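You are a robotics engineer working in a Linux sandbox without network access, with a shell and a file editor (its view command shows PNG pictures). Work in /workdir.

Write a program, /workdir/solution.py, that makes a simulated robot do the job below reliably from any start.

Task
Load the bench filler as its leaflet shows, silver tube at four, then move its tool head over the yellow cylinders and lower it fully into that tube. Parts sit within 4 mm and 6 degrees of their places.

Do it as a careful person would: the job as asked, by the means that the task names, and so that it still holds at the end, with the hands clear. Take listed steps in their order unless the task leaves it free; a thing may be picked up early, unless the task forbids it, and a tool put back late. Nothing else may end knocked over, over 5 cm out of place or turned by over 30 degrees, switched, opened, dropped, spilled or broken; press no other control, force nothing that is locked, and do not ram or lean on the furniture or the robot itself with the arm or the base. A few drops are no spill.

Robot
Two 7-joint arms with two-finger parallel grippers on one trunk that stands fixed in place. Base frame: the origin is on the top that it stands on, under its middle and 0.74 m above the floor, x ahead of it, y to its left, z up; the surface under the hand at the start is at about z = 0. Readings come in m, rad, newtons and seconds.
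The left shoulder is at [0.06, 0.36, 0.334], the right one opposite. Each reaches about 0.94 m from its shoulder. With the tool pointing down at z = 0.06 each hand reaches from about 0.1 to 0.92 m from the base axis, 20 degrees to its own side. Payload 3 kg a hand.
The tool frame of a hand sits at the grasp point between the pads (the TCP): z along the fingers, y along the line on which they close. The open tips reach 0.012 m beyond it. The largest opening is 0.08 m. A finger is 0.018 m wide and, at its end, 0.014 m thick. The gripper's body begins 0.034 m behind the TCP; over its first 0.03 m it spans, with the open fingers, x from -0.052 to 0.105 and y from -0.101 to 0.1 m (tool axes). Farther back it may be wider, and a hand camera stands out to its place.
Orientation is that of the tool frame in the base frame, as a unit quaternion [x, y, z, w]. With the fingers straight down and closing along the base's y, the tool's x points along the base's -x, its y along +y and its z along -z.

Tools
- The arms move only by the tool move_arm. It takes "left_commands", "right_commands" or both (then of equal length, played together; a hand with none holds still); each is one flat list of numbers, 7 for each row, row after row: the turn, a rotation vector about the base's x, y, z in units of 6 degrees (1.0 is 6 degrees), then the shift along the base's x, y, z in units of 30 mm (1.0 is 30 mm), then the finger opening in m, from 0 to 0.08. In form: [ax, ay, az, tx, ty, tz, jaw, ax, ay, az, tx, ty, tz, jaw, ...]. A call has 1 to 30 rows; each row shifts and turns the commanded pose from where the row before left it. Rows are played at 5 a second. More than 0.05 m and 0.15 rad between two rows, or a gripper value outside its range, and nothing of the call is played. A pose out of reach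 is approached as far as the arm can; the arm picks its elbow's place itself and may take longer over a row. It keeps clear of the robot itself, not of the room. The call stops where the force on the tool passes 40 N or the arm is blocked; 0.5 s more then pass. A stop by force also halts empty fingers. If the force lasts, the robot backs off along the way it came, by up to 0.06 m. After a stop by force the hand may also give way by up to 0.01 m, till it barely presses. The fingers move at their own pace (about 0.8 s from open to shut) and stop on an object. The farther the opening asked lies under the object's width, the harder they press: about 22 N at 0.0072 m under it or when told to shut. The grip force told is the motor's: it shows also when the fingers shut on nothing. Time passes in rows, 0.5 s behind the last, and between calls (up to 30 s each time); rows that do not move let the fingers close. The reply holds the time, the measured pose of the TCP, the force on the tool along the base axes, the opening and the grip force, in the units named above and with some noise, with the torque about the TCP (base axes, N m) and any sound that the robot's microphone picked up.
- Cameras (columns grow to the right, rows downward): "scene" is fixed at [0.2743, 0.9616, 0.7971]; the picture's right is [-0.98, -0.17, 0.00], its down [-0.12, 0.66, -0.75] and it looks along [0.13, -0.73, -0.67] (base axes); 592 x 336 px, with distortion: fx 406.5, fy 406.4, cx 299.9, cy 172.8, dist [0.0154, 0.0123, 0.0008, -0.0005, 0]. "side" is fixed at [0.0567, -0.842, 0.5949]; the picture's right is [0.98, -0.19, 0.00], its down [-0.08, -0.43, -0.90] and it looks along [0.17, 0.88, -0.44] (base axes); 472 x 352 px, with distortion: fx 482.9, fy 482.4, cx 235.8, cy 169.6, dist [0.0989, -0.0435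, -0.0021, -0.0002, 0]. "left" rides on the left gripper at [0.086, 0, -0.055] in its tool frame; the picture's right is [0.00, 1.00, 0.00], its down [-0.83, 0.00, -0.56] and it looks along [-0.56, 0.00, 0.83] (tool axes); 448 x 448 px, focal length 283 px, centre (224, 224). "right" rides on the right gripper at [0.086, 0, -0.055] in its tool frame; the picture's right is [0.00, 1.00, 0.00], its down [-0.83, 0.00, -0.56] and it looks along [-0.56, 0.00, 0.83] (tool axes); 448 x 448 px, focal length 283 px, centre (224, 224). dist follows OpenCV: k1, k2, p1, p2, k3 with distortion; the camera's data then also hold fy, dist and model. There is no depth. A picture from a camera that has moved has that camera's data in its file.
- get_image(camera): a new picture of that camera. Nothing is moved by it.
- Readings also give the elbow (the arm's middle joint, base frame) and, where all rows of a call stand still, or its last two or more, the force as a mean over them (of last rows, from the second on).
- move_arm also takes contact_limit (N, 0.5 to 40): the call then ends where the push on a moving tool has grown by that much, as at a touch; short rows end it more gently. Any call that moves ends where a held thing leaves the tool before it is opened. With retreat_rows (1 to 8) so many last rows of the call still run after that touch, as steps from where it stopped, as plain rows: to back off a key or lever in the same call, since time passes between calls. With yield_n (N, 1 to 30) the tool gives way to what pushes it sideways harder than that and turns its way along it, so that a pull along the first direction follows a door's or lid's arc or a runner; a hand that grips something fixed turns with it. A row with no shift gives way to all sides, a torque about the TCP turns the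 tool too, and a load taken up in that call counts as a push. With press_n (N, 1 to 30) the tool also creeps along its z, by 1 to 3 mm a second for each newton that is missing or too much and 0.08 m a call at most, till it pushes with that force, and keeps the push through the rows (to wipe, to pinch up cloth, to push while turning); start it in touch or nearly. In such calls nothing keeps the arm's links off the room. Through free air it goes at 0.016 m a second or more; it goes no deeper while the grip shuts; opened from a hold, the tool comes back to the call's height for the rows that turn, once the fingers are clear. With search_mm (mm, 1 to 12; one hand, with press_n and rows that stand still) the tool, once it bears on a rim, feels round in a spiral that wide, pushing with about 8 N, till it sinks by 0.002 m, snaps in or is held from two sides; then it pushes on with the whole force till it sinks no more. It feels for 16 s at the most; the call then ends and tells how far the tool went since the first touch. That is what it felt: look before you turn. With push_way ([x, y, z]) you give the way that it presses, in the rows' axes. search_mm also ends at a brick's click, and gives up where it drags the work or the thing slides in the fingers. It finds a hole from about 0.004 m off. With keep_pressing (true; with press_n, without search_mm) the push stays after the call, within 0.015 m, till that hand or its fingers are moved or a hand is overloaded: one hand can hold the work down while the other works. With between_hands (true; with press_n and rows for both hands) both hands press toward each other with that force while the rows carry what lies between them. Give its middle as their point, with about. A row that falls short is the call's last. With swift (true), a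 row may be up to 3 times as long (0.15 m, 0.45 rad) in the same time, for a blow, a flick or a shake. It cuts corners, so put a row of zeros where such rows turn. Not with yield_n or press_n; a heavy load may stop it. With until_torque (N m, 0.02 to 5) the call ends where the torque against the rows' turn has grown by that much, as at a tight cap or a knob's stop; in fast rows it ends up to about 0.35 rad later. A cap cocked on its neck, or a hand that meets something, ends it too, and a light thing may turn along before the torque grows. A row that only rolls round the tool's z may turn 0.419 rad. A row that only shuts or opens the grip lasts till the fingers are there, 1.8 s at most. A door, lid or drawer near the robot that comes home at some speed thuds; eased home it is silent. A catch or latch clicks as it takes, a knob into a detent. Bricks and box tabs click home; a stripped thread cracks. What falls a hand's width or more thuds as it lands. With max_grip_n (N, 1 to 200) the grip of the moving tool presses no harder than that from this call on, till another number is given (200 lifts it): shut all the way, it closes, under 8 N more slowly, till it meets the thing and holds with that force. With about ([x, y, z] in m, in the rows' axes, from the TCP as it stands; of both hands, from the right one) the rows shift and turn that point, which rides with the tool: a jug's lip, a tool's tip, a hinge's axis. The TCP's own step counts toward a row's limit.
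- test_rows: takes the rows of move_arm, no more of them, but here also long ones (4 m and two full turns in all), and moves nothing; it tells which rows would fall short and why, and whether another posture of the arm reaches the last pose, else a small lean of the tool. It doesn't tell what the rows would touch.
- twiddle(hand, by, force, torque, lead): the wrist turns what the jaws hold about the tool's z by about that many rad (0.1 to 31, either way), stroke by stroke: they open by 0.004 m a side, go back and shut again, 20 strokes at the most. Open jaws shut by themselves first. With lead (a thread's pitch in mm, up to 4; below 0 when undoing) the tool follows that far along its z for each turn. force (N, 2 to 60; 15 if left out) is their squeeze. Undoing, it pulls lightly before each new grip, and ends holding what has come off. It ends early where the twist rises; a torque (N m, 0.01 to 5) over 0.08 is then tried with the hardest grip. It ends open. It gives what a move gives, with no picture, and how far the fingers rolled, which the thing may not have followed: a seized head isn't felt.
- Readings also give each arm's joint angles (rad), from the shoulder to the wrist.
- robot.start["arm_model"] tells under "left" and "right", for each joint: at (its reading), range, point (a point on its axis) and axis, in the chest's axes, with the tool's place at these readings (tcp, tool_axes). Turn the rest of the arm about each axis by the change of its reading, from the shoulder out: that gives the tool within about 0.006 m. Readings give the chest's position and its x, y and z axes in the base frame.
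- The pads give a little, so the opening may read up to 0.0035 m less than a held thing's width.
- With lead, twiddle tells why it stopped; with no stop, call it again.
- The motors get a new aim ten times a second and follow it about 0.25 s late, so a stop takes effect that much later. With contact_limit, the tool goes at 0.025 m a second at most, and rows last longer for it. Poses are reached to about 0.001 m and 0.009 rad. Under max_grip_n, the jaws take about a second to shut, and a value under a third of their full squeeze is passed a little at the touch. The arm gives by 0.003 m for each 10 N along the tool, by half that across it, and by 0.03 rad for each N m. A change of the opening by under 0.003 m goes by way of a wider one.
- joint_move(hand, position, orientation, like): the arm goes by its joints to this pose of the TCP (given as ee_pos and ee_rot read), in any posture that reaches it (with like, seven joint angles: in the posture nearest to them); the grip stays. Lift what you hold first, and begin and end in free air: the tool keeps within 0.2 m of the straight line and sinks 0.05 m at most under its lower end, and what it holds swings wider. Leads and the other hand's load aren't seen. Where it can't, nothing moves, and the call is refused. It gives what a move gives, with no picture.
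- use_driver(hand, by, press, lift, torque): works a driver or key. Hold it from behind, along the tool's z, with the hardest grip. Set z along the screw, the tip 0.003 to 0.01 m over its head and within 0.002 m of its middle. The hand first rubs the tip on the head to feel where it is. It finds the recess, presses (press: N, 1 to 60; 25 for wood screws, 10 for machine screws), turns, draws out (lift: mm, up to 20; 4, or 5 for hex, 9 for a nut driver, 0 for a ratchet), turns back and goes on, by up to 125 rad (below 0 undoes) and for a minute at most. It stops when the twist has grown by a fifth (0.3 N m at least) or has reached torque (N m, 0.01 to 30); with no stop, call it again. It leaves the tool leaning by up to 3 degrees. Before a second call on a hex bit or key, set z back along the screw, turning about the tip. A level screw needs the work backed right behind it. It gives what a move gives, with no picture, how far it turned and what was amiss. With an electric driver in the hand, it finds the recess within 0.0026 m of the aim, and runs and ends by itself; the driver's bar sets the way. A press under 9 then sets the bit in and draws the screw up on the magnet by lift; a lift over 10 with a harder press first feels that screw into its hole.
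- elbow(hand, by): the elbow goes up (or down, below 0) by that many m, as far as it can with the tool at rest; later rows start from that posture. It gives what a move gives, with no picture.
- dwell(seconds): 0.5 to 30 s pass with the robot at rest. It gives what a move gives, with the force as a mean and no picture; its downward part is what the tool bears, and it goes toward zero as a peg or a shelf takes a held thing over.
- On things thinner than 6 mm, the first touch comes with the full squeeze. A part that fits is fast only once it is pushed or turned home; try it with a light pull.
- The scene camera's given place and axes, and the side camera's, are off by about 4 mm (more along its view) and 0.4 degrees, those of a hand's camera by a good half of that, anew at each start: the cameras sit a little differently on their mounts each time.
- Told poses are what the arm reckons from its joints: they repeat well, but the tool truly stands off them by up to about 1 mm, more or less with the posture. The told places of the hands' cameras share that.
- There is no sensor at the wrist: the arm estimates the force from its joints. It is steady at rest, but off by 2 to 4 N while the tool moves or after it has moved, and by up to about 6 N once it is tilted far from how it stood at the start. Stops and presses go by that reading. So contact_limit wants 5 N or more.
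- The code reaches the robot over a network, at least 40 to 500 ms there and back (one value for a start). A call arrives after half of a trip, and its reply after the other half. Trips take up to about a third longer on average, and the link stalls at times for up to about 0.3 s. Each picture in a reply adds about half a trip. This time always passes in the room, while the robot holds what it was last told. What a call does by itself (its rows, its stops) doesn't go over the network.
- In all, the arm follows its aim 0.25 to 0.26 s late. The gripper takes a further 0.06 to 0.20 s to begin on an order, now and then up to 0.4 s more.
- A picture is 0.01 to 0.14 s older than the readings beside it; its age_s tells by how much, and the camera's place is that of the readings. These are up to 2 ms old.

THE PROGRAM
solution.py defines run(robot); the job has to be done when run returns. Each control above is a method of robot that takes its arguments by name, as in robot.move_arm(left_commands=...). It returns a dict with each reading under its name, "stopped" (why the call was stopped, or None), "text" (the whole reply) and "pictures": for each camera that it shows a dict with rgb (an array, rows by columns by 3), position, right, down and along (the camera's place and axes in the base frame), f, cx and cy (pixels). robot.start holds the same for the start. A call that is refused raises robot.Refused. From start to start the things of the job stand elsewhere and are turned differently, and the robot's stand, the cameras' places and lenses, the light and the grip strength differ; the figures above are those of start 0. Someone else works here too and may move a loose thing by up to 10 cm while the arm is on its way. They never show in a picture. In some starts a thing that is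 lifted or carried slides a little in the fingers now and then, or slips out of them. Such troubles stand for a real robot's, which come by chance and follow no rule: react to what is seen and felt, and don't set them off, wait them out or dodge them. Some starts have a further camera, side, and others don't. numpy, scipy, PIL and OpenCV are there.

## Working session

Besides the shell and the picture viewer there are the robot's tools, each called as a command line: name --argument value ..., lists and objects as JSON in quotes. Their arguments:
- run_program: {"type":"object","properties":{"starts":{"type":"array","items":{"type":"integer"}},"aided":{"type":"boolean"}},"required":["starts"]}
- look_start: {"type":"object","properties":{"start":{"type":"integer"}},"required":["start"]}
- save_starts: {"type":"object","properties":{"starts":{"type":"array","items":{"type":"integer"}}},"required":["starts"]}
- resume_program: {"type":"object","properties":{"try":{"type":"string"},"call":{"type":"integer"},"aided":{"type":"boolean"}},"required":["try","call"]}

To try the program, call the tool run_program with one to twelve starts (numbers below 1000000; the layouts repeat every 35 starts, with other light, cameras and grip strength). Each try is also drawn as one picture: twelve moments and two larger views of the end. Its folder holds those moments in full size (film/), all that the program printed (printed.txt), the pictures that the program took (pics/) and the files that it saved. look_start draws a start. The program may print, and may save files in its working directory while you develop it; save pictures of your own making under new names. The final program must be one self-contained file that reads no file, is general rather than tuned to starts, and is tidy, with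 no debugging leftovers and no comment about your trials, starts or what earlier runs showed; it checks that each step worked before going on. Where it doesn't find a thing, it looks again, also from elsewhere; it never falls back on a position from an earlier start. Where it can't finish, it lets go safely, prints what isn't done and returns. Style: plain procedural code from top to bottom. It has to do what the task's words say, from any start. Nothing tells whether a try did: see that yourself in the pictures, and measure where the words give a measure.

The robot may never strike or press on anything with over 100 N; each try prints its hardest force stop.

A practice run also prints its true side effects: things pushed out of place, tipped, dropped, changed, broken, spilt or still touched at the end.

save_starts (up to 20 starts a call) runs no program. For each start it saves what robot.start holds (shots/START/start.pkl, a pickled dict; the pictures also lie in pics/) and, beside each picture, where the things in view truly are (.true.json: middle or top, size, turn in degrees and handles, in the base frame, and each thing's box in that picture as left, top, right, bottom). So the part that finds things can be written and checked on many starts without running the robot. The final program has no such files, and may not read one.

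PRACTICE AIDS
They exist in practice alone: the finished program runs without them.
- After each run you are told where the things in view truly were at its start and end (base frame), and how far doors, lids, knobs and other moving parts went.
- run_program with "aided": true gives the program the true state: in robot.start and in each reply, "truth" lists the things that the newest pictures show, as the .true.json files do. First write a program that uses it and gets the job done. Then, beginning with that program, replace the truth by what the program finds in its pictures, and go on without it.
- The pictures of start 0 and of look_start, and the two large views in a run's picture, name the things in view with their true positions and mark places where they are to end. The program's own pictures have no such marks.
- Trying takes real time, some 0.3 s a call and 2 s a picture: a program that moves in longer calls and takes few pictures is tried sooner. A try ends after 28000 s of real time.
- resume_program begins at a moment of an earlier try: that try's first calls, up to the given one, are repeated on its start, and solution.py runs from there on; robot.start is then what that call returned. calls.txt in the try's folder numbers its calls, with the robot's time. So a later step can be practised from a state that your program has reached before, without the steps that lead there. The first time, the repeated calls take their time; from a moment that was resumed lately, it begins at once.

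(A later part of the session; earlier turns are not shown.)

```bash
cd /workdir && cat src/e_see.py
```

```text
# ---------------------------------------------------------------- pictures

def camera_pose(job, hand, picture):
    """A hand camera's pose as it is told, but tied to the place that is read for the tool."""
    axes = np.column_stack([picture["right"], picture["down"], picture["along"]])
    return frame(tool(job, hand)[:3, 3] + axes @ CAMERA[:3, :3].T @ CAMERA[:3, 3], axes)


def finger_solids(pose, jaw):
    return [box(pose, (-x, x), sorted((s * (jaw / 2 + y0), s * (jaw / 2 + y1))), z)
            for s in (-1, 1) for x, y0, y1, z in ((0.0095, -0.001, 0.015, (-0.009, 0.013)),
                                                  (0.0105, 0.002, 0.021, (-0.02, -0.005)),
                                                  (0.011, 0.008, 0.028, (-0.045, -0.014)))]


def shoot(job, hand):
    """A picture from a hand's camera, with the channels in which edges are sought."""
    job["now"] = job["robot"].dwell(seconds=0.5)
    picture = job["robot"].get_image(camera=hand)["pictures"][hand]
    colour = np.sqrt(cv2.GaussianBlur(np.asarray(picture["rgb"], np.float32), (0, 0), 0.7) / 128)
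    red, green, blue = np.moveaxis(colour, 2, 0)
    light = colour.mean(axis=2)
    return {"hand": hand, "pose": camera_pose(job, hand, picture) @ job["mount"][hand],
            "f": picture["f"], "centre": np.array([picture["cx"], picture["cy"]]) - 0.5,
            "fingers": finger_solids(tool(job, hand), opening(job, hand)),
            "colour": colour, "light": light, "dark": -light,
            "yellow": np.minimum(red, green) - blue, "red": red - np.maximum(green, blue)}


def project(view, points):
    local = apply(inverse(view["pose"]), points)
    return view["centre"] + view["f"] * local[..., :2] / np.maximum(local[..., 2:], 0.01)


def on_level(view, pixels, height):
    """Where the lines of sight through pixels meet a level plane."""
    flat = (np.asarray(pixels, float) - view["centre"]) / view["f"]
    rays = flat @ view["pose"][:3, :2].T + view["pose"][:3, 2]
    eye = view["pose"][:3, 3]
    return eye + rays * (height - eye[2]) / np.minimum(rays[..., 2:], -1e-3)


def in_picture(view, pixels, border=2):
    size = np.array(view["light"].shape[::-1])
    return np.all((pixels >= border) & (pixels <= size - 1 - border), axis=-1)


def sample(image, pixels):
    if image.ndim == 3:
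        return np.stack([sample(image[..., k], pixels) for k in range(image.shape[2])], axis=-1)
    return ndimage.map_coordinates(image, [pixels[..., 1], pixels[..., 0]], order=1, mode="nearest")


def hidden(eye, points, solids):
    """Which of the points lie in or behind one of the solids."""
    covered = np.zeros(len(points), bool)
    for solid in solids:
        to_solid, half, rounding = solid
        start = apply(to_solid, eye)
        size = half + [rounding, rounding, 0]
        t = (np.array([[-size], [size]]) - start) / (apply(to_solid, points) - start + 1e-12)
        first = np.maximum(t.min(axis=0).max(axis=1), 0)
        last = np.minimum(t.max(axis=0).min(axis=1), 1)
        hit = first < last
        if hit.any():
            shares = np.linspace(first[hit], last[hit], 9)[..., None]
            covered[hit] |= distance(solid, eye + shares * (points[hit] - eye)).min(axis=0) < 0
    return covered


def visible(view, points, solids):
    return (in_picture(view, project(view, points))
            & ~hidden(view["pose"][:3, 3], points, solids + view["fingers"]))


# ---------------------------------------------------------------- fitting shapes to edges

HUE = 0.18


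def block(x, y, z):
    return np.array(list(itertools.product(x, y, z)), float)


def lathe(*rings):
    """The corners of a round piece, given as (radius, height) pairs."""
    angles = np.linspace(0, 2 * np.pi, 40, endpoint=False)
    return np.array([(r * np.cos(a), r * np.sin(a), z) for r, z in rings for a in angles])


def both(half, middle=0.0):
    return middle - half, middle + half


def bevelled(middle, half, bevel):
    return np.vstack([block(*map(both, half - less, middle)) for less in bevel * (1 - np.eye(3))])


LABEL_PIECES = [block(both(0.0066), both(0.0082), [0]) + label for label in LABELS]
DIVIDER_PIECES = [block(both(0.029), both(0.0072, y * PITCH), [0.0223]) for y in np.arange(-1.5, 2)]
HOLDER_PIECES = [bevelled((0, 0, 0.005), (0.02785, 0.02785, 0.00445), 0.00115),
                 lathe((0.02275, 0.009), (0.02275, 0.0681), (0.02185, HOLDER_HEIGHT))]
TUBE_PIECES = [lathe((0.0128, 0), (0.0128, 0.09), (NECK_RADIUS, 0.0945)),
               lathe((NECK_RADIUS, 0.09), (NECK_RADIUS, TUBE_HEIGHT))]

# A shape lists channels, each with the convex pieces that together stand out in it.
SHAPES = {
    "labels": {"light": LABEL_PIECES},
    "tray": {"light": LABEL_PIECES + DIVIDER_PIECES},
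    "holder": {"yellow": HOLDER_PIECES},
    "sunk holder": {"yellow": [np.maximum(corners, [-1, -1, 0.0066]) for corners in HOLDER_PIECES]},
    "tube": {"colour": TUBE_PIECES, "dark": [lathe((NECK_RADIUS - 0.001, TUBE_HEIGHT))]},
    "handle": {"red": [bevelled((HANDLE_X, 0, HANDLE_Z), (0.0225, 0.0105, 0.0095), 0.0025)]},
}


def outline(view, pose, pieces, solids):
    """Points on the visible outline of the pieces, and its outward normals in the picture."""
    eye = apply(inverse(pose), view["pose"][:3, 3])
    points, normals, hulls = [np.zeros((0, 3))], [np.zeros((0, 2))], []
    for corners in pieces:
        if np.ptp(corners[:, 2]) == 0 and unit(eye - corners[0])[2] < 0.25:
            continue
        pixels = project(view, apply(pose, corners))
        order = cv2.convexHull(pixels.astype(np.float32), returnPoints=False)[:, 0]
        order = np.append(order, order[0])
        sides = np.diff(pixels[order], axis=0)
        outward = unit(sides)[:, ::-1] * [1, -1]
        way = np.append(0, np.cumsum(length(sides)))
        count = int(np.clip(way[-1] / 2, 8, 300))
        at = np.interp((np.arange(count) + 0.5) * way[-1] / count, way, np.arange(len(way)))
        side = np.minimum(at.astype(int), len(sides) - 1)
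        first, second = corners[order[side]], corners[order[side + 1]]
        points.append(first + (at - side)[:, None] * (second - first))
        normals.append(outward[side])
        hulls.append((outward, np.sum(outward * pixels[order[:-1]], axis=1)))
    points, normals = np.vstack(points), np.vstack(normals)
    keep = visible(view, apply(pose, points), solids)
    beyond = project(view, apply(pose, points)) + normals
    for outward, limits in hulls:
        keep &= np.any(beyond @ outward.T > limits, axis=1)
    return points[keep], normals[keep]


def edges(image, pixels, normals, reach):
    """How far along each normal the image falls most (in colour: changes most), and how much."""
    steps = np.arange(-reach - 0.5, reach + 0.6, 0.5)
    spots = pixels[:, None] + steps[:, None] * normals[:, None]
    fall = sum(sample(image, spots - normals[:, None] + aside)
               - sample(image, spots + normals[:, None] + aside)
               for s in (-0.8, 0.8) for aside in [normals[:, None, ::-1] * [s, -s]]) / 2
    if image.ndim == 3:
        fall = length(fall)
    before, here, after = fall[:, :-2], fall[:, 1:-1], fall[:, 2:]
    peaks = np.where((here > before) & (here >= after), np.maximum(here, 0), 0)
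    best = (np.arange(len(pixels)),
            np.argmax(np.sqrt(peaks) / (1 + (steps[1:-1] / reach) ** 2), axis=1))
    bend = np.minimum(before + after - 2 * here, -1e-6)
    return steps[1:-1][best[1]] + np.clip((before - after) / bend / 4, -0.3, 0.3)[best], peaks[best]


def fit(view, shape, pose, spread, solids, reaches=(9, 6, 4, 3, 3), pivot=np.eye(4)):
    """The pose near a guess that the picture shows, and the share of its outline that fits.

    The spread tells how far the guess may be off, as a shift and a turn of the pivot, a frame
    in the shape. Each round seeks edges within its reach in pixels. Hue is blurred in the
    pictures, so the rounds of shortest reach go by the whole colour.
    """
    spread = np.append(spread, 0.3)
    x = np.zeros(7)
    for reach in reaches:
        poses = [nudged(pose @ pivot, x[:6] + step) @ inverse(pivot)
                 for step in 1e-5 * np.eye(7, 6, -1)]
        slopes, misses, trust = [], [], []
        for channel, pieces in SHAPES[shape].items():
            points, normals = outline(view, poses[0], pieces, solids)
            pixels, *moved = [project(view, apply(near, points)) for near in poses]
            sharp = reach <= 3 and channel in ("yellow", "red")
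            offset, contrast = edges(view["colour" if sharp else channel], pixels, normals, reach)
            if sharp:
                contrast *= ((sample(view[channel], pixels - 3 * normals) > HUE)
                             & (sample(view[channel], pixels + 3 * normals) < HUE + 0.05))
            slopes.append(np.column_stack([*np.sum((moved - pixels) * normals, axis=2) / 1e-5,
                                           np.ones(len(points))]))
            misses.append(offset - x[6])
            trust.append(np.clip((contrast - 0.03) / 0.07, 0, 1))
        slopes, misses, trust = np.vstack(slopes), np.concatenate(misses), np.concatenate(trust)
        step = np.zeros(7)
        for scale in np.geomspace(reach, reach / 4, 5):
            weighted = slopes.T * trust / (1 + ((misses - slopes @ step) / scale) ** 2) ** 2
            step = np.linalg.solve(weighted @ slopes + np.diag(2 / spread ** 2),
                                   weighted @ misses - 2 * x / spread ** 2)
        x += step
    matched = np.sum(np.sqrt(trust) * (np.abs(misses - slopes @ step) < 1.2))
    return nudged(pose @ pivot, x[:6]) @ inverse(pivot), matched / max(len(trust), 30)


def peaks_of(image, size, count):
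    """The pixels of the highest local maxima."""
    rows, columns = np.nonzero(image == ndimage.maximum_filter(image, size))
    order = np.argsort(-image[rows, columns])[:count]
    return np.column_stack([columns, rows])[order]


def spot_filler(view):
    """The filler's pose, from five white labels in a row beside five dark nests, or None."""
    blur = 0.0035 * view["f"] / (view["pose"][2, 3] - LABEL_Z)
    light = cv2.GaussianBlur(view["light"], (0, 0), blur)
    peaks = peaks_of(light - cv2.GaussianBlur(light, (0, 0), 2 * blur), int(4 * blur), 250)
    spots = on_level(view, peaks, LABEL_Z)
    black = np.vstack([LABELS + by for by in ((-LABEL_X, 0, 0), (0, -0.022, 0), (0, 0.022, 0))])
    best, found = 1.05, None
    for a, b in spots[np.argwhere(np.abs(length(spots[:, None] - spots) - 4 * PITCH) < 0.018)]:
        pose = frame((a + b) / 2, turn(2, np.arctan2(b[0] - a[0], a[1] - b[1]))) @ frame(-LABELS[2])
        stretch = [1, length(a - b) / (4 * PITCH), 1]
        contrast = (sample(light, project(view, apply(pose, LABELS * stretch))).min()
                    / sample(light, project(view, apply(pose, black * stretch))).max())
        if contrast > best:
            best, found = contrast, pose
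    if found is None:
        return None
    spread = [0.005, 0.005, 0.01, 0.02, 1e-4, 0.03]
    found, share = fit(view, "labels", found, spread, [], (2 * blur, 2 * blur, 3, 3))
    log("filler contrast %.2f share %.2f" % (best, share))  #DBG
    return found if share > 0.7 else None


def fit_mounts(sightings):
    """How the cameras truly sit on the hands, and the filler's pose, from (view, filler) pairs."""
    def unpack(x):
        return ({"left": nudged(np.eye(4), x[:6]), "right": nudged(np.eye(4), x[6:12])},
                nudged(upright(sightings[0][1], 0.0), x[12:]))

    def misses(x):
        mounts, filler = unpack(x)
        pixels = [project({**view, "pose": view["pose"] @ mounts[view["hand"]]}, apply(filler, LABELS))
                  - project(view, apply(seen, LABELS)) for view, seen in sightings]
        return np.append(np.ravel(pixels) / 0.4, x / spread)

    spread = np.array([0.002, 0.002, 0.004, 0.003, 0.003, 0.003] * 2
                      + [0.02, 0.02, 0.0006, 0.001, 0.001, 0.05])
    x = least_squares(misses, np.zeros(18), x_scale=spread).x
    log("mounts", (1000 * x[[0, 1, 2, 6, 7, 8]]).round(1), np.degrees(x[[3, 4, 5, 9, 10, 11]]).round(2), "rms %.2f" % (0.4 * misses(x)[:-18].std()), unpack(x)[1][:3, 3], np.degrees(unpack(x)[1][1, 0]).round(2))  #DBG
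    return unpack(x)


def spot_head(job, view):
    """Reads the carriage's place and the head's depth from the red handle; returns success."""
    red = cv2.GaussianBlur(np.float32(view["red"] > HUE + 0.07), (0, 0), 12)
    to_filler = inverse(job["filler"])
    eye = apply(to_filler, view["pose"][:3, 3])
    for point in apply(to_filler, on_level(view, peaks_of(red, 25, 3), HANDLE_Z)):
        _, y, z = eye + (point - eye) * (HANDLE_X - eye[0]) / (point[0] - eye[0])
        if abs(z - HANDLE_Z + HEAD_STROKE / 2) < HEAD_STROKE:
            pose, share = fit(view, "handle", job["filler"] @ frame((0, y, z - HANDLE_Z)),
                              [1e-5, 0.01, 0.01, 1e-5, 1e-5, 1e-5], [])
            log("head", (to_filler @ pose)[1:3, 3], "share %.2f" % share)  #DBG
            if share > 0.6:
                job["carriage"], job["lowered"] = (to_filler @ pose)[1:3, 3] * [1, -1]
                return True
    return False
```

```bash
cd /workdir && cat src/f_find.py
```

```text
# ---------------------------------------------------------------- finding the parts

HEIGHT = {"holder": HOLDER_HEIGHT, "tube": TUBE_HEIGHT}
INSIDE = {"holder": lathe((0.022, 0.008), (0.015, 0.03), (0.015, 0.045), (0.015, 0.06))[::5],
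          "tube": lathe(*[(0.005, z) for z in np.linspace(0.01, 0.11, 11)])[::10]}
LYING = {"holder": frame(UP * 0.025, turn(1, np.pi / 2 + 0.09)) @ frame(-UP * HOLDER_HEIGHT / 2),
         "tube": frame(UP * TUBE_RADIUS, turn(1, np.pi / 2)) @ frame(-UP * TUBE_HEIGHT / 2)}
SURE = 0.48

# For each way that a part may rest: how far it may be off a guess, and its score's handicap.
STATES = {"seated": ([0.001, 0.001, 2e-5, 0.002, 0.002, 0.01], 0.0),
          "standing": ([0.008, 0.008, 5e-5, 0.001, 0.001, 0.3], 0.08),
          "lying": ([0.008, 0.008, 1e-4, 0.002, 0.002, 0.3], 0.12),
          "free": ([0.008, 0.008, 0.008, 0.2, 0.2, 0.2], 0.22)}


def parts_of(job, kind):
    return [part for part in job["parts"] if part["kind"] == kind]


def forget(job, part):
    job["parts"] = [other for other in job["parts"] if other is not part]
    job["last seen"] = middle_of(part["kind"], part["pose"])
    log("  forget", part["kind"], part["name"], job["last seen"])  #DBG


def middle_of(kind, pose):
    return apply(pose, UP * HEIGHT[kind] / 2)


def seat(filler, kind, nest):
    return filler @ frame((0, NEST_Y[nest], NEST_FLOOR + BORE_FLOOR * (kind == "tube")))


def rack_slots(job):
    return [job["filler"] @ frame((RACK_X + k * RACK_PITCH, RACK_Y, RACK_FLOOR))
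            for k in range(-2, 3)]


def sockets(job, kind):
    """All places that are made for a part to stand in."""
    return [seat(job["filler"], kind, nest) for nest in NEST_Y] + rack_slots(job) * (kind == "tube")


def aligned(kind, target, pose):
    """The target, turned about its axis as near to the pose as the part's symmetry allows."""
    rot = target[:3, :3].T @ pose[:3, :3]
    spin = np.arctan2(rot[1, 0] - rot[0, 1], rot[0, 0] + rot[1, 1])
    if kind == "holder":
        spin = np.round(spin / (np.pi / 2)) * np.pi / 2
    return target @ frame(rot=turn(2, spin))


def nests_for(part):
    return [nest for nest in NEST_Y
            if part["kind"] == "holder" or part["silver"] == (nest == SILVER_NEST)]


def seated_at(job, part):
    """The nest in which a part sits as it should, or None."""
    for nest in nests_for(part):
        place = aligned(part["kind"], seat(job["filler"], part["kind"], nest), part["pose"])
        shift, swing = difference(place, part["pose"])
        if length(shift[:2]) < 0.0045 and abs(shift[2]) < 0.002 and length(swing) < 0.07:
            return nest
    return None


def loose(job, kind):
    return [part for part in parts_of(job, kind) if seated_at(job, part) is None]


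def unfilled(job, kind):
    return sorted(set(NEST_Y) - {seated_at(job, part) for part in parts_of(job, kind)})


def in_front(view, point, solids):
    """Those of the solids that may hide some of a part near the point."""
    line = np.linspace(view["pose"][:3, 3], point, 25)
    return [s for s in solids if np.any(distance(s, line) < np.linspace(0.02, 0.09, 25))]


def shows(view, kind, pose, solids, share):
    """Whether a part would lie within the picture, with that share of it unhidden."""
    points = apply(pose, INSIDE[kind])
    return (in_picture(view, project(view, points)).all()
            and visible(view, points, solids).mean() > share)


def tone(view, channel, kind, pose, solids):
    """The channel's values on the visible body of a part."""
    points = apply(pose, INSIDE[kind])
    return sample(view[channel], project(view, points[visible(view, points, solids)]))


def on_table(job, point):
    x, y, _ = apply(inverse(job["filler"]), point)
    return -0.5 < x < 0.42 and -1.1 < y < 0.48


def floor_at(job, point):
    """The height of the table, or of the filler's plate or tray, under a point."""
    solids, low = filler_solids(job), point * [1, 1, 0] + UP * 0.004
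    if distance(solids["tray"], low) < 0:
        return NEST_RIM
    return PLATE_TOP if distance(solids["plate"], low) < 0 else 0.0


def judge(view, kind, guess, state, solids):
    """A part's pose near a guess, as far off it as its state allows, and a score up to 1."""
    spread, handicap = STATES[state]
    middle = middle_of(kind, guess)
    reach = max((spread[0] + 0.003) * view["f"] / length(middle - view["pose"][:3, 3]), 5)
    shape = "sunk holder" if (kind, state) == ("holder", "seated") else kind
    pose, share = fit(view, shape, guess, spread, solids, (*np.geomspace(reach, 4, 4), 3, 3),
                      inverse(guess) @ frame(middle))
    yellow = tone(view, "yellow", kind, pose, solids) > HUE
    right = np.sum(yellow == (kind == "holder")) / max(len(yellow), 0.3 * len(INSIDE[kind]))
    return pose, share * right - handicap


def locate(job, view, kind, guesses, solids):
    """What fits best of (pose, state) guesses at one place, as such a pair, or None."""
    near = [(socket, "seated") for socket in sockets(job, kind)
            if length(middle_of(kind, socket) - middle_of(kind, guesses[0][0])) < 0.03]
    others = [guess for guess in guesses if guess[1] != "seated"]
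    found, best = None, SURE
    scores = {}  #DBG
    for guess, state in near + sorted(others, key=lambda guess: STATES[guess[1]][1]):
        if best < 0.92 - 1.5 * STATES[state][1]:
            pose, score = judge(view, kind, guess, state, solids)
            scores[state] = max(scores.get(state, 0), round(float(score), 2))  #DBG
            if score > best:
                found, best = (pose, state), score
    log("  locate", kind, middle_of(kind, guesses[0][0]), scores, *((found[1], against(kind, found[0])) if found else ()))  #DBG
    return found


def holder_poses(job, view, pixel):
    """The (pose, state) guesses for a holder whose middle is seen at a pixel."""
    floor = floor_at(job, on_level(view, pixel, 0.05))
    return [(frame(on_level(view, pixel, floor + height), turn(2, heading) @ turn(1, lean))
             @ frame(-UP * HOLDER_HEIGHT / 2), state)
            for state, lean, height, headings in (("standing", 0, 0.035, (0, 30, 60)),
                                                  ("lying", 1.66, 0.025, range(0, 360, 30)),
                                                  ("free", 0.15, 0.035, range(0, 360, 90)),
                                                  ("free", 1.57, 0.025, range(0, 360, 30)),
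                                                  ("free", 0.7, 0.035, range(0, 360, 45)))
            for heading in np.radians(headings)]


def holder_guesses(job, view):
    """The guesses for each yellow patch that no known holder accounts for."""
    mask = np.uint8(ndimage.binary_fill_holes(view["yellow"] > HUE + 0.07))
    for _ in range(8):
        for part, corners in itertools.product(parts_of(job, "holder"), HOLDER_PIECES):
            pixels = project(view, apply(part["pose"], corners * [1.1, 1.1, 1]))
            cv2.fillConvexPoly(mask, cv2.convexHull(pixels.astype(np.int32)), 0)
        depth = cv2.distanceTransform(np.pad(mask, 1), cv2.DIST_L2, 5)[1:-1, 1:-1]
        pixel = peaks_of(cv2.GaussianBlur(depth, (0, 0), 3), 3, 1)[0]
        point = on_level(view, pixel, HOLDER_HEIGHT / 2)
        radius = depth[pixel[1], pixel[0]]
        if radius < 5:
            return
        cv2.circle(mask, pixel.tolist(), int(1.5 * radius), 0, -1)
        if radius * length(point - view["pose"][:3, 3]) / view["f"] > 0.015 and on_table(job, point):
            yield holder_poses(job, view, pixel)


def tube_guesses(job, view):
    """The guesses for each place where a tube may be."""
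    for socket in sockets(job, "tube"):
        yield [(socket, "seated")]


def shine(view, pose, solids):
    """How bright a tube's side is against its surroundings, or None if too little of it shows."""
    eye = apply(inverse(pose), view["pose"][:3, 3])
    side = unit(eye * [1, 1, 0]) * TUBE_RADIUS
    points = apply(pose, [turn(2, angle) @ side + UP * z
                          for angle in (-0.6, 0, 0.6) for z in np.linspace(0.01, 0.085, 10)])
    points = points[visible(view, points, solids)]
    if len(points) < 6 or abs(unit(eye - UP * 0.08)[2]) > 0.95:
        return None
    return np.median(sample(view["light"], project(view, points))) / np.percentile(view["light"], 70)


def tell_silver(job, new):
    """Marks the brightest of newly found tubes as the silver one, if that one is still missing."""
    tubes = parts_of(job, "tube")
    if new and not any(tube["silver"] for tube in tubes):
        brightest = max(new, key=lambda tube: tube["shine"])
        brightest["silver"] = bool(brightest["shine"] > (0.6 if len(tubes) >= len(NEST_Y) else 0.76))
    log("  shine", [(round(float(t["shine"]), 2), t["silver"]) for t in new]) if new else None  #DBG


def part_at(job, kind, pose):
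    """The known part that takes up a place, or None."""
    for part in parts_of(job, kind):
        if length(middle_of(kind, pose) - middle_of(kind, part["pose"])) < 0.85 * WIDTH[kind]:
            return part
    return None


def discover(job, view, kind):
    """Adds the parts of a kind that the picture shows and that are not known yet."""
    new = []
    for guesses in (holder_guesses if kind == "holder" else tube_guesses)(job, view):
        solids = in_front(view, middle_of(kind, guesses[0][0]), scenery(job))
        if part_at(job, kind, guesses[0][0]) or not shows(view, kind, guesses[0][0], solids, 0.3):
            continue
        pose, state = locate(job, view, kind, guesses, solids) or (None, None)
        if state and not part_at(job, kind, pose) and shows(view, kind, pose, solids, 0.3):
            part = {"name": next(job["names"]), "kind": kind, "pose": pose, "state": state,
                    "silver": False, "shine": shine(view, pose, solids)}
            if kind == "holder" or part["shine"] is not None:
                job["parts"].append(part)
                new.append(part)
    if kind == "tube":
        tell_silver(job, new)


def review(job, view, parts):
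    """Measures anew those of the parts that should be in plain view, or forgets them."""
    for part in parts:
        kind, middle = part["kind"], middle_of(part["kind"], part["pose"])
        solids = in_front(view, middle, scenery(job, [part["name"]]))
        if shows(view, kind, part["pose"], solids, 0.45):
            guesses = [(part["pose"], part["state"])]
            if kind == "holder":
                guesses += holder_poses(job, view, project(view, middle))
            found = locate(job, view, kind, guesses, solids)
            if found:
                part["pose"], part["state"] = found
            else:
                forget(job, part)


def fit_held(view, kind, pose, tcp, solids):
    """A held part's pose, where it may have slid or swung between the pads, and the fit's share."""
    axes = np.column_stack([np.cross(tcp[:3, 1], pose[:3, 2]), tcp[:3, 1], pose[:3, 2]])
    pads = frame(tcp[:3, 3], Rotation.from_matrix(axes).as_matrix())
    solids = in_front(view, middle_of(kind, pose), solids)
    fits = [fit(view, kind, shifted(nudged(pads, [0, 0, 0, 0, swing, 0]), -UP * slide)
                @ inverse(pads) @ pose, [0.004, 0.0007, 0.005, 0.015, 0.1, 0.05], solids,
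                (16, 11, 7, 4, 3, 3), inverse(pose) @ pads)
            for slide in (0, 0.006, 0.014) for swing in (0, -0.12, 0.12, -0.28, 0.28)]
    best = max(share for _, share in fits)
    return next(found for found in fits if found[1] > best - 0.02)
```

```bash
cd /workdir && cat src/g_main.py src/dbg.py
```

```text
# ---------------------------------------------------------------- looking round

ALL_ROUND = range(-180, 180, 30)


def look(job, points, reach, yaws, leans, hands=HANDS):
    """A picture of points from the easiest of the given sides that shows them, or None."""
    points = np.atleast_2d(points)
    sight = apply(CAMERA, reach * unit(np.array([0, -0.1, 1])))
    poses = [frame(points.mean(axis=0), pointing(yaw, lean)) @ frame(-sight)
             for yaw in yaws for lean in leans]
    unseen = np.array([hidden((pose @ CAMERA)[:3, 3], points, finger_solids(pose, OPEN)
                              + scenery({**job, "parts": []}, ["tray"])).mean() for pose in poses])
    for _ in range(3):
        options = []
        for hand in hands:
            index, q, cost = stances(job, hand, poses, obstacles(job, hand) + [layer(0.125)], OPEN)
            cost += 6 * unseen[index] + 0.3 * length(q - joints(job, hand)) + (hand != job["busy"])
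            options += [(price, hand, posture) for price, posture in zip(cost, q)]
        if not options:
            break
        _, hand, q = min(options, key=lambda option: option[0])
        if bring(job, hand, q, job["jaw"][hand]):
            set_jaw(job, hand, OPEN)
            log("look", hand, points.mean(axis=0), reach)  #DBG
            return shoot(job, hand)
    log("NO VIEW", points.mean(axis=0), reach, yaws, leans)  #DBG
    return None


def facing(job, yaws):
    """Yaws that are given from the filler's front, as yaws in the base frame."""
    return np.degrees(np.arctan2(job["filler"][1, 0], job["filler"][0, 0])) + np.array(yaws)


def find_filler(job):
    """Finds the filler, then fixes its pose and the cameras' mounts from views all round it."""
    for x, y in itertools.product((0.33, 0.45), (0.25, 0.1, 0.4, -0.05, -0.25)):
        view = look(job, (x, y, 0), 0.55, (0, -20, 20), [-25])
        job["filler"] = view and spot_filler(view)
        if job["filler"] is not None:
            break
    else:
        return False
    job["filler"] = upright(job["filler"], 0.0)
    sightings = []
    for hand, side in (("left", -1), ("right", 1)):
        for reach, yaws, leans in ((0.25, [0], (-10, -20)), (0.42, (60, 45), [-25]),
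                                   (0.26, (90, 80), (-25, -20)), (0.27, (180, 165, 150), (-30, -25))):
            view = look(job, apply(job["filler"], LABELS), reach, facing(job, side * np.array(yaws)),
                        leans, [hand])
            note(tag="cal")  #DBG
            seen = view and spot_filler(view)
            if seen is not None and length(np.concatenate(difference(seen, job["filler"]))) < 0.05:
                sightings.append((view, seen))
    if len(sightings) >= 3:
        job["mount"], job["filler"] = fit_mounts(sightings)
    return len(sightings) >= 3


def look_at_nests(job, kind):
    row = [middle_of(kind, seat(job["filler"], kind, nest)) for nest in NEST_Y]
    return look(job, row, 0.32, facing(job, (0, -10, 10)), (0, -10))


def search_views(job, kind):
    """Pictures of the places where missing parts may be, the likeliest first."""
    patch = block(both(0.06), both(0.06), [0.03])
    if job["last seen"] is not None:
        spot = job["last seen"] * [1, 1, 0]
        yield look(job, spot + patch, 0.33, facing(job, (0, -30, 30, -60, 60)), (0, -10))
        yield look_at_nests(job, kind)
    if kind == "tube":
        slots = [middle_of(kind, slot) for slot in rack_slots(job)]
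        yield look(job, slots, 0.28, facing(job, (-90, -75, -60)), (0, 10))
    for yaws, leans in (((0, -30, 30, -60, 60), [-25]), ((-90, 90, -120, 120, 180), (-25, -10))):
        for x, y in ((-0.08, -0.25), (-0.12, -0.02), (0, -0.45), (-0.05, 0.25), (0.15, 0.25),
                     (0.08, 0), (-0.25, -0.3), (-0.3, -0.05), (-0.15, 0.4)):
            yield look(job, apply(job["filler"], patch + (x, y, 0)), 0.42, facing(job, yaws), leans)


def seek(job, kind):
    """Looks round until all parts of a kind are known or no view is left."""
    for view in search_views(job, kind):
        if view:
            note(tag="seek " + kind)  #DBG
            review(job, view, loose(job, kind))
            discover(job, view, kind)
        if len(parts_of(job, kind)) >= len(NEST_Y):
            break
    job["last seen"] = None


# ---------------------------------------------------------------- loading

def is_holding(job, hand, kind):
    return job["jaw"][hand] == 0 and abs(opening(job, hand) - WIDTH[kind]) < 0.0035


def withdraw(job, hand, kind, pose):
    rise(job, hand, pose[2, 3] + LEAST_RISE[kind], pose[2, 3] + RISE[kind])


def take(job, plan):
    """Looks at a part from close by and grips it; returns whether it is in the hand."""
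    hand, part = plan["hand"], plan["part"]
    kind, expected = part["kind"], part["pose"]
    if (not bring(job, hand, plan["hover"], PICK_JAW[kind])
            or straight(job, hand, shifted(plan["pose"], UP * LEAST_RISE[kind]))):
        return False
    view = shoot(job, hand)
    note(tag="hover " + kind)  #DBG
    review(job, view, loose(job, kind) if kind == "holder" else [part])
    if kind == "holder":
        discover(job, view, kind)
    if part_at(job, kind, expected) is not part or seated_at(job, part):
        return False
    found = aligned(kind, part["pose"], expected)
    pose = found @ inverse(expected) @ plan["pose"]
    shift, swing = difference(plan["pose"], pose)
    log("  adjust", (1000 * shift).round(1), np.degrees(swing).round(1))  #DBG
    if (length(shift) > 0.012 or length(swing) > 0.15
            or not is_free(job, hand, pose, PICK_JAW[kind], [part["name"]])):
        return False
    straight(job, hand, shifted(pose, UP * 0.036))
    straight(job, hand, pose, 0.025, contact_limit=8)
    if length(difference(tool(job, hand), pose)[0]) < 0.004:
        set_jaw(job, hand, 0)
    if not is_holding(job, hand, kind):
        log("NOT GRIPPED", opening(job, hand), difference(tool(job, hand), pose)[0])  #DBG
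        job["trouble"][hand].append(joints(job, hand))
        forget(job, part)
        return False
    part["grip"] = inverse(tool(job, hand)) @ found
    return True


def measure(job, hand, part, target):
    """Sees how the held part sits in the hand; returns the target as the same picture shows it."""
    kind, view = part["kind"], shoot(job, hand)
    note(tag="held " + kind)  #DBG
    if not is_holding(job, hand, kind):
        return target
    tcp = tool(job, hand)
    pose, share = fit_held(view, kind, tcp @ part["grip"], tcp, scenery(job))
    log("  held share %.2f" % share, "change", *[v.round(1) for v in np.array(difference(tcp @ part["grip"], pose)) * [[1000], [57.3]]], against(kind, pose))  #DBG
    if share > 0.4:
        part["grip"] = inverse(tcp) @ pose
    held = part_solids({"kind": kind, "pose": tcp @ part["grip"]})
    shape, pose, without = "tray", job["filler"], ["tray"]
    if kind == "tube":
        shape, pose = "sunk holder", target @ frame(-UP * BORE_FLOOR)
        without = [holder["name"] for holder in parts_of(job, "holder")
                   if holder is part_at(job, "holder", pose)]
    if not without or floor_at(job, target[:3, 3]) < NEST_RIM:
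        return target
    seen, share = fit(view, shape, pose, [5e-4, 5e-4, 5e-5, 1e-5, 1e-5, 0.001],
                      scenery(job, without) + held, (5, 3, 3), inverse(pose) @ target)
    log("  target share %.2f" % share, (1000 * (seen @ inverse(pose) @ target - target)[:3, 3]).round(1), (seen @ inverse(pose) @ target)[:3, 3])  #DBG
    return seen @ inverse(pose) @ target if share > 0.6 else target


def line_up(job, hand, part, target):
    """Brings the held part square over the target; returns the tool pose that seats it, or None."""
    kind, seen = part["kind"], None
    for _ in range(8):
        if not is_holding(job, hand, kind):
            break
        now, to_tool = tool(job, hand), inverse(part["grip"])
        goal = aligned(kind, target if seen is None else seen, now @ part["grip"]) @ to_tool
        entry = shifted(goal, UP * ENTRY[kind])
        shift, swing = difference(now, entry)
        if length(shift[:2]) < 0.04 and length(swing) < 0.4 and is_free(job, hand, goal, PUT_JAW[kind]):
            if seen is not None:
                if shift[2] < -0.01:
                    straight(job, hand, shifted(entry, -UP * shift[2]), 0.05)
                if is_holding(job, hand, kind):
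                    straight(job, hand, entry, 0.07)
                if length(shift) < 0.003 and length(swing) < 0.03 and is_holding(job, hand, kind):
                    return goal
        else:
            poses = [target @ frame(rot=turn(2, np.radians(spin))) @ to_tool
                     for spin in range(0, 360, SYMMETRY[kind])]
            options = plan_hovers(job, hand, poses, PUT_JAW[kind], LEAST_RISE[kind], RISE[kind])
            if not options:
                break
            log("put plan cost %.2f" % options[0][0], options[0][3].round(2))  #DBG
            if seen is not None:
                withdraw(job, hand, kind, goal)
            if not travel(job, hand, options[0][3], part_balls(kind, part["grip"])):
                continue
        seen = measure(job, hand, part, target)
    return None


def put(job, hand, part, target):
    """Lowers the held part on to the target; returns whether it went all the way down."""
    for attempt in range(4):
        goal = line_up(job, hand, part, target)
        if goal is None:
            break
        log("  before", (1000 * difference(goal, tool(job, hand))[0]).round(1), np.degrees(difference(goal, tool(job, hand))[1]).round(2))  #DBG
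        straight(job, hand, shifted(goal, -UP * 0.0015), 0.02, contact_limit=6)
        if attempt and is_holding(job, hand, part["kind"]) and (tool(job, hand) - goal)[2, 3] > 0.002:
            play(job, hand, still(2), press_n=8, search_mm=4, push_way=[0, 0, -1])
            job["aim"][hand] = tool(job, hand)
        log("  down", (1000 * difference(goal, tool(job, hand))[0]).round(1), force(job, hand))  #DBG
        if not is_holding(job, hand, part["kind"]):
            break
        if (tool(job, hand) - goal)[2, 3] < 0.002:
            return True
        rise(job, hand, goal[2, 3] + ENTRY[part["kind"]])
    return False


def has_room(job, part, target):
    others = [solid for other in loose(job, part["kind"]) if other is not part
              for solid in part_solids(other)]
    body = part_balls(part["kind"], target)
    return all(np.all(distance(solid, body[:, :3] + UP * up) > body[:, 3])
               for solid in others for up in (0, 0.05))


def spare_places(job, part):
    """Free places where a part can be set down, to be gripped anew."""
    kind = part["kind"]
    spots = [job["filler"] @ frame((x, y, 0)) for x, y in
             ((-0.13, -0.2), (-0.02, -0.3), (-0.13, -0.08), (-0.13, -0.32), (-0.02, -0.4))]
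    if kind == "holder":
        places = [spot @ frame(rot=turn(2, heading)) for spot in spots for heading in (0, 0.8)]
    else:
        places = rack_slots(job)
    places += [spot @ frame(rot=turn(2, heading)) @ LYING[kind]
               for spot in spots[:3] for heading in np.radians(range(0, 360, 60))]
    return [place for place in places if has_room(job, part, place)]


def carry(job, plan):
    """Takes a part to its target, or else to a spare place, and looks at what came of it."""
    hand, part, kind = plan["hand"], plan["part"], plan["part"]["kind"]
    log("CARRY", kind, part["name"], hand, "cost %.2f" % plan["cost"], plan["pose"][:3, 3], plan["pose"][:3, 2].round(2), "to", plan["target"][:3, 3], plan["hover"].round(2))  #DBG
    if not take(job, plan):
        set_jaw(job, hand, PICK_JAW[kind])
        withdraw(job, hand, kind, plan["pose"])
        return
    forget(job, part)
    withdraw(job, hand, kind, plan["pose"])
    for target in [plan["target"]] + spare_places(job, part):
        if put(job, hand, part, target):
            part["pose"] = target
            part["state"] = "lying" if tilt(target) > 1 else "standing"
            job["parts"].append(part)
            job["last seen"] = None
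            break
        if not is_holding(job, hand, kind):
            log("LOST", kind, tool(job, hand)[:3, 3], opening(job, hand))  #DBG
            job["last seen"] = tool(job, hand)[:3, 3]
            break
    else:
        straight(job, hand, shifted(tool(job, hand), -UP * tool(job, hand)[2, 3]), 0.02, contact_limit=6)
    set_jaw(job, hand, PUT_JAW[kind])
    withdraw(job, hand, kind, target @ frame(UP * GRIP_HEIGHT[kind]))
    view = shoot(job, hand)
    note(tag="left " + kind)  #DBG
    review(job, view, [other for other in job["parts"] if other is part])
    if len(parts_of(job, kind)) < len(NEST_Y):
        discover(job, view, kind)


def push(job, plan):
    """Pushes a part a short way with the shut fingers; it then has to be found anew."""
    hand, pose, part = plan["hand"], plan["pose"], plan["part"]
    log("PUSH", part["kind"], hand, "cost %.2f" % plan["cost"], pose[:3, 3], pose[:3, 2].round(2), plan["way"], plan["hover"].round(2))  #DBG
    if not bring(job, hand, plan["hover"], 0):
        return
    for goal in (pose, shifted(pose, plan["way"])):
        straight(job, hand, goal, 0.02, contact_limit=8)
        if length(difference(tool(job, hand), goal)[0]) > 0.005:
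            job["trouble"][hand].append(joints(job, hand))
            break
    back = -0.1 * (tool(job, hand) - pose)[:3, 3] * [1, 1, 0]
    straight(job, hand, shifted(job["aim"][hand], back))
    rise(job, hand, pose[2, 3] + 0.06)
    part["pose"] = shifted(part["pose"], plan["way"])
    forget(job, part)


def plan_regrip(job, part):
    """The easiest way to set a part down where it can be gripped for its nest, or None."""
    kind, plans = part["kind"], []
    nests = sorted(set(unfilled(job, kind)) & set(nests_for(part)))
    if nests and plan_pick(job, part, part["pose"]):
        for place in spare_places(job, part):
            plan = plan_pick(job, part, place)
            then = plan and plan_pick(job, {**part, "pose": place}, seat(job["filler"], kind, nests[-1]))
            if then:
                plans.append({**plan, "cost": (plan["cost"] + then["cost"]) / 2})
            if plans and cheapest(plans)["cost"] < 2 + len(plans) / 2:
                break
    return cheapest(plans)


def next_move(job, kind):
    """The plan for the next part: those on the filler first, each to the farthest free nest."""
    def urgency(part):
        middle = middle_of(kind, part["pose"])
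        return part["state"] == "seated", -floor_at(job, middle), length(middle - job["filler"][:3, 3])

    moves = [(part, seat(job["filler"], kind, nest))
             for nest in unfilled(job, kind)[::1 if kind == "holder" else -1]
             for part in sorted(loose(job, kind), key=urgency) if nest in nests_for(part)]
    moves = sorted([move for move in moves if has_room(job, *move)], key=lambda m: urgency(m[0])[:2])
    plans = []
    for part, target in moves:
        plans += filter(None, [plan_pick(job, part, target)])
        if plans and cheapest(plans)["cost"] < 2 + len(plans):
            break
    if plans and cheapest(plans)["cost"] < HARD:
        return cheapest(plans)
    for part in loose(job, kind):
        plans += filter(None, [plan_regrip(job, part), plan_push(job, part)])
    return cheapest(plans)


def load(job, kind):
    """Fills all nests with parts of a kind; returns whether a last look shows them seated."""
    stuck = 0
    for _ in range(30):
        if not unfilled(job, kind):
            view = look_at_nests(job, kind)
            note(tag="row " + kind)  #DBG
            if view:
                review(job, view, parts_of(job, kind))
            if not unfilled(job, kind):
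                return True
        if stuck or len(parts_of(job, kind)) < len(NEST_Y):
            seek(job, kind)
        plan = next_move(job, kind)
        if plan and "way" in plan:
            push(job, plan)
        elif plan:
            carry(job, plan)
        stuck = 0 if plan else stuck + 1
        if stuck > 2:
            break
    return False


def load_holders(job):
    return load(job, "holder")


def load_tubes(job):
    return load(job, "tube")


# ---------------------------------------------------------------- working the head

def look_at_head(job):
    """Updates the carriage's place and the head's depth; returns whether the head was seen."""
    for y, reach, yaws in ((job["carriage"], 0.24, (0, -10, 10)), (job["carriage"], 0.3, (-25, 25)),
                           (0.15, 0.33, (0, -20, 20)), (-0.05, 0.33, (0, -20, 20))):
        view = look(job, apply(job["filler"], (HANDLE_X, y, HANDLE_TOP + 0.002 - job["lowered"])),
                    reach, facing(job, yaws), (15, 25))
        note(tag="head")  #DBG
        if view and spot_head(job, view):
            return True
    return False


def slide_carriage(job):
    """Slides the carriage by its knob over the silver tube; returns whether it is seen there."""
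    for _ in range(4):
        if not look_at_head(job):
            break
        way = job["filler"][:3, 1] * (NEST_Y[SILVER_NEST] - job["carriage"])
        if length(way) < 0.0025:
            return True
        if job["lowered"] > 0.015:
            break
        poses = [job["filler"] @ frame((KNOB_X, job["carriage"], KNOB_Z), pointing(yaw))
                 for yaw in (0, 180)]
        options = [(cost, hand, pose, hover) for arm in HANDS
                   for cost, hand, pose, hover in plan_hovers(job, arm, poses, 0.06, 0.05, 0.05, ["knob"])
                   if follow(job, hand, hover, [shifted(pose, way * s / 8) for s in range(9)])
                   is not None]
        if not options:
            break
        _, hand, pose, hover = min(options, key=lambda option: option[0])
        if bring(job, hand, hover, 0.06) and not straight(job, hand, pose, 0.025, contact_limit=10):
            set_jaw(job, hand, 0)
            log("knob", opening(job, hand), force(job, hand))  #DBG
            if abs(opening(job, hand) - 2 * KNOB_RADIUS) < 0.006:
                straight(job, hand, shifted(pose, way), 0.08)
                job["carriage"] += (tool(job, hand) - pose)[:3, 3] @ job["filler"][:3, 1]
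                log("slid", job["carriage"], force(job, hand))  #DBG
            set_jaw(job, hand, 0.06)
        rise(job, hand, pose[2, 3] + 0.06)
    return False


def lower_head(job):
    """Presses the head down by its handle; returns whether it is felt and seen at its stop."""
    for _ in range(3):
        top = (HANDLE_X - 0.015, job["carriage"], HANDLE_TOP - job["lowered"])
        poses = [job["filler"] @ frame(top, pointing(yaw, lean)) @ frame((0, 0, -0.014))
                 for yaw in SPINS for lean in (-35, -25, -15, 0, 15, 25, 35)]
        options = [option for hand in HANDS
                   for option in plan_hovers(job, hand, poses, 0, 0.03, 0.03, ["handle"])]
        if not options:
            break
        _, hand, pose, hover = min(options, key=lambda option: option[0])
        if not bring(job, hand, hover, 0):
            continue
        bottom = shifted(pose, -UP * (HEAD_STROKE - job["lowered"]))
        felt = (straight(job, hand, shifted(bottom, UP * 0.005), 0.02, contact_limit=15)
                or straight(job, hand, shifted(bottom, -UP * 0.012), 0.003, contact_limit=12))
        log("pressed", (1000 * difference(bottom, tool(job, hand))[0]).round(1), force(job, hand))  #DBG
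        job["lowered"] = min(HEAD_STROKE, HEAD_STROKE + (bottom - tool(job, hand))[2, 3])
        rise(job, hand, pose[2, 3] + 0.03)
        if look_at_head(job) and felt and job["lowered"] > HEAD_STROKE - 0.003:
            return True
    return False


# ---------------------------------------------------------------- the job

STEPS = (("finding the filler", find_filler),
         ("setting the yellow holders into the nests", load_holders),
         ("setting the tubes into the holders", load_tubes),
         ("sliding the head to four", slide_carriage),
         ("lowering the head into the silver tube", lower_head))


def run(robot):
    start = robot.start
    job = {"robot": robot, "now": start, "random": np.random.default_rng(0),
           "shoulder": {hand: np.add(start["arm_model"][hand]["point"][0], start["chest position"])
                        for hand in HANDS},
           "range": np.array(start["arm_model"]["left"]["range"]),
           "jaw": dict.fromkeys(HANDS, OPEN), "mount": dict.fromkeys(HANDS, np.eye(4)),
           "trouble": {hand: [] for hand in HANDS}, "busy": "left",
           "filler": None, "carriage": CARRIAGE_HOME, "lowered": 0.0,
           "parts": [], "names": itertools.count(), "last seen": None}
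    job["aim"] = {hand: tool(job, hand) for hand in HANDS}
    for hand in HANDS:
        rise(job, hand, KNOB_TOP + 0.08)
    for done, (_, step) in enumerate(STEPS):
        log("STEP", _)  #DBG
        if not step(job):
            print("Not done:", "; ".join(name for name, _ in STEPS[done:]))
            break
    else:
        print("Done: the filler is loaded and its head is down in the silver tube.")
    for hand in HANDS:
        park(job, hand)
        set_jaw(job, hand, OPEN)


# ---- development wrapper
import pickle, time, traceback
np.set_printoptions(precision=4, suppress=True, linewidth=200)
_LOG = []
_PICS = []
_STATE = {"n": 0, "clock": 0}
def log(*a):
    _LOG.append("[%d %.0f p%d] " % (_STATE["n"], _STATE["clock"], len(_PICS) - 1) + " ".join(str(x) for x in a))
def note(**kw):
    _PICS[-1].setdefault("notes", []).append(kw)
def against(kind, pose):
    T = _PICS[-1].get("truth")
    if not T: return "at %s tilt %.0f" % (middle_of(kind, pose), np.degrees(tilt(pose)))
    T = [t for t in (T["things"] if isinstance(T, dict) else T) if ("tube" if kind == "tube" else "yellow cyl") in t["name"]]
    if not T: return "NO TRUTH"
    c = middle_of(kind, pose); t = min(T, key=lambda t: length(c - t["centre"]))
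    ye = (np.degrees(np.arctan2(pose[1, 0], pose[0, 0])) - t["yaw"] + 45) % 90 - 45 if kind == "holder" and t["tilt"] < 20 else 0
    return "true %s err %s tilt %.1f/%s yaw %.1f" % (t["centre"], (1000 * (c - t["centre"])).round(1), np.degrees(tilt(pose)), t["tilt"], ye)
class _Proxy:
    def __init__(self, robot):
        self._r = robot; self.start = robot.start; self.Refused = robot.Refused; self.last = robot.start
    def __getattr__(self, name):
        def f(**kw):
            try:
                r = getattr(self._r, name)(**kw)
            except self.Refused as e:
                log("REFUSED", name, e); raise
            _STATE["n"] += 1
            if "clock" in r:
                self.last = r; _STATE["clock"] = r["clock"]
                extra = [l for l in r["text"].split("\n") if not l.startswith(("clock", "left_", "right_", "chest", "head pan", "stops so far", "left joints", "right joints"))]
                if extra or r["stopped"]: log("TEXT", name, r["stopped"], extra)
            for c, p in r["pictures"].items():
                _PICS.append(dict(cam=c, pic=p, truth=r.get("truth"), n=_STATE["n"], now={k: v for k, v in self.last.items() if k not in ("pictures", "text", "truth")}))
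            return r
        return f
_run = run
def run(robot):
    t = time.process_time()
    try:
        _run(_Proxy(robot))
    except Exception:
        log(traceback.format_exc()); print(traceback.format_exc()[-600:])
    log("cpu %.0f" % (time.process_time() - t))
    open("log.txt", "w").write("\n".join(_LOG) + "\n")
    pickle.dump(_PICS, open("P.pkl", "wb"))
```

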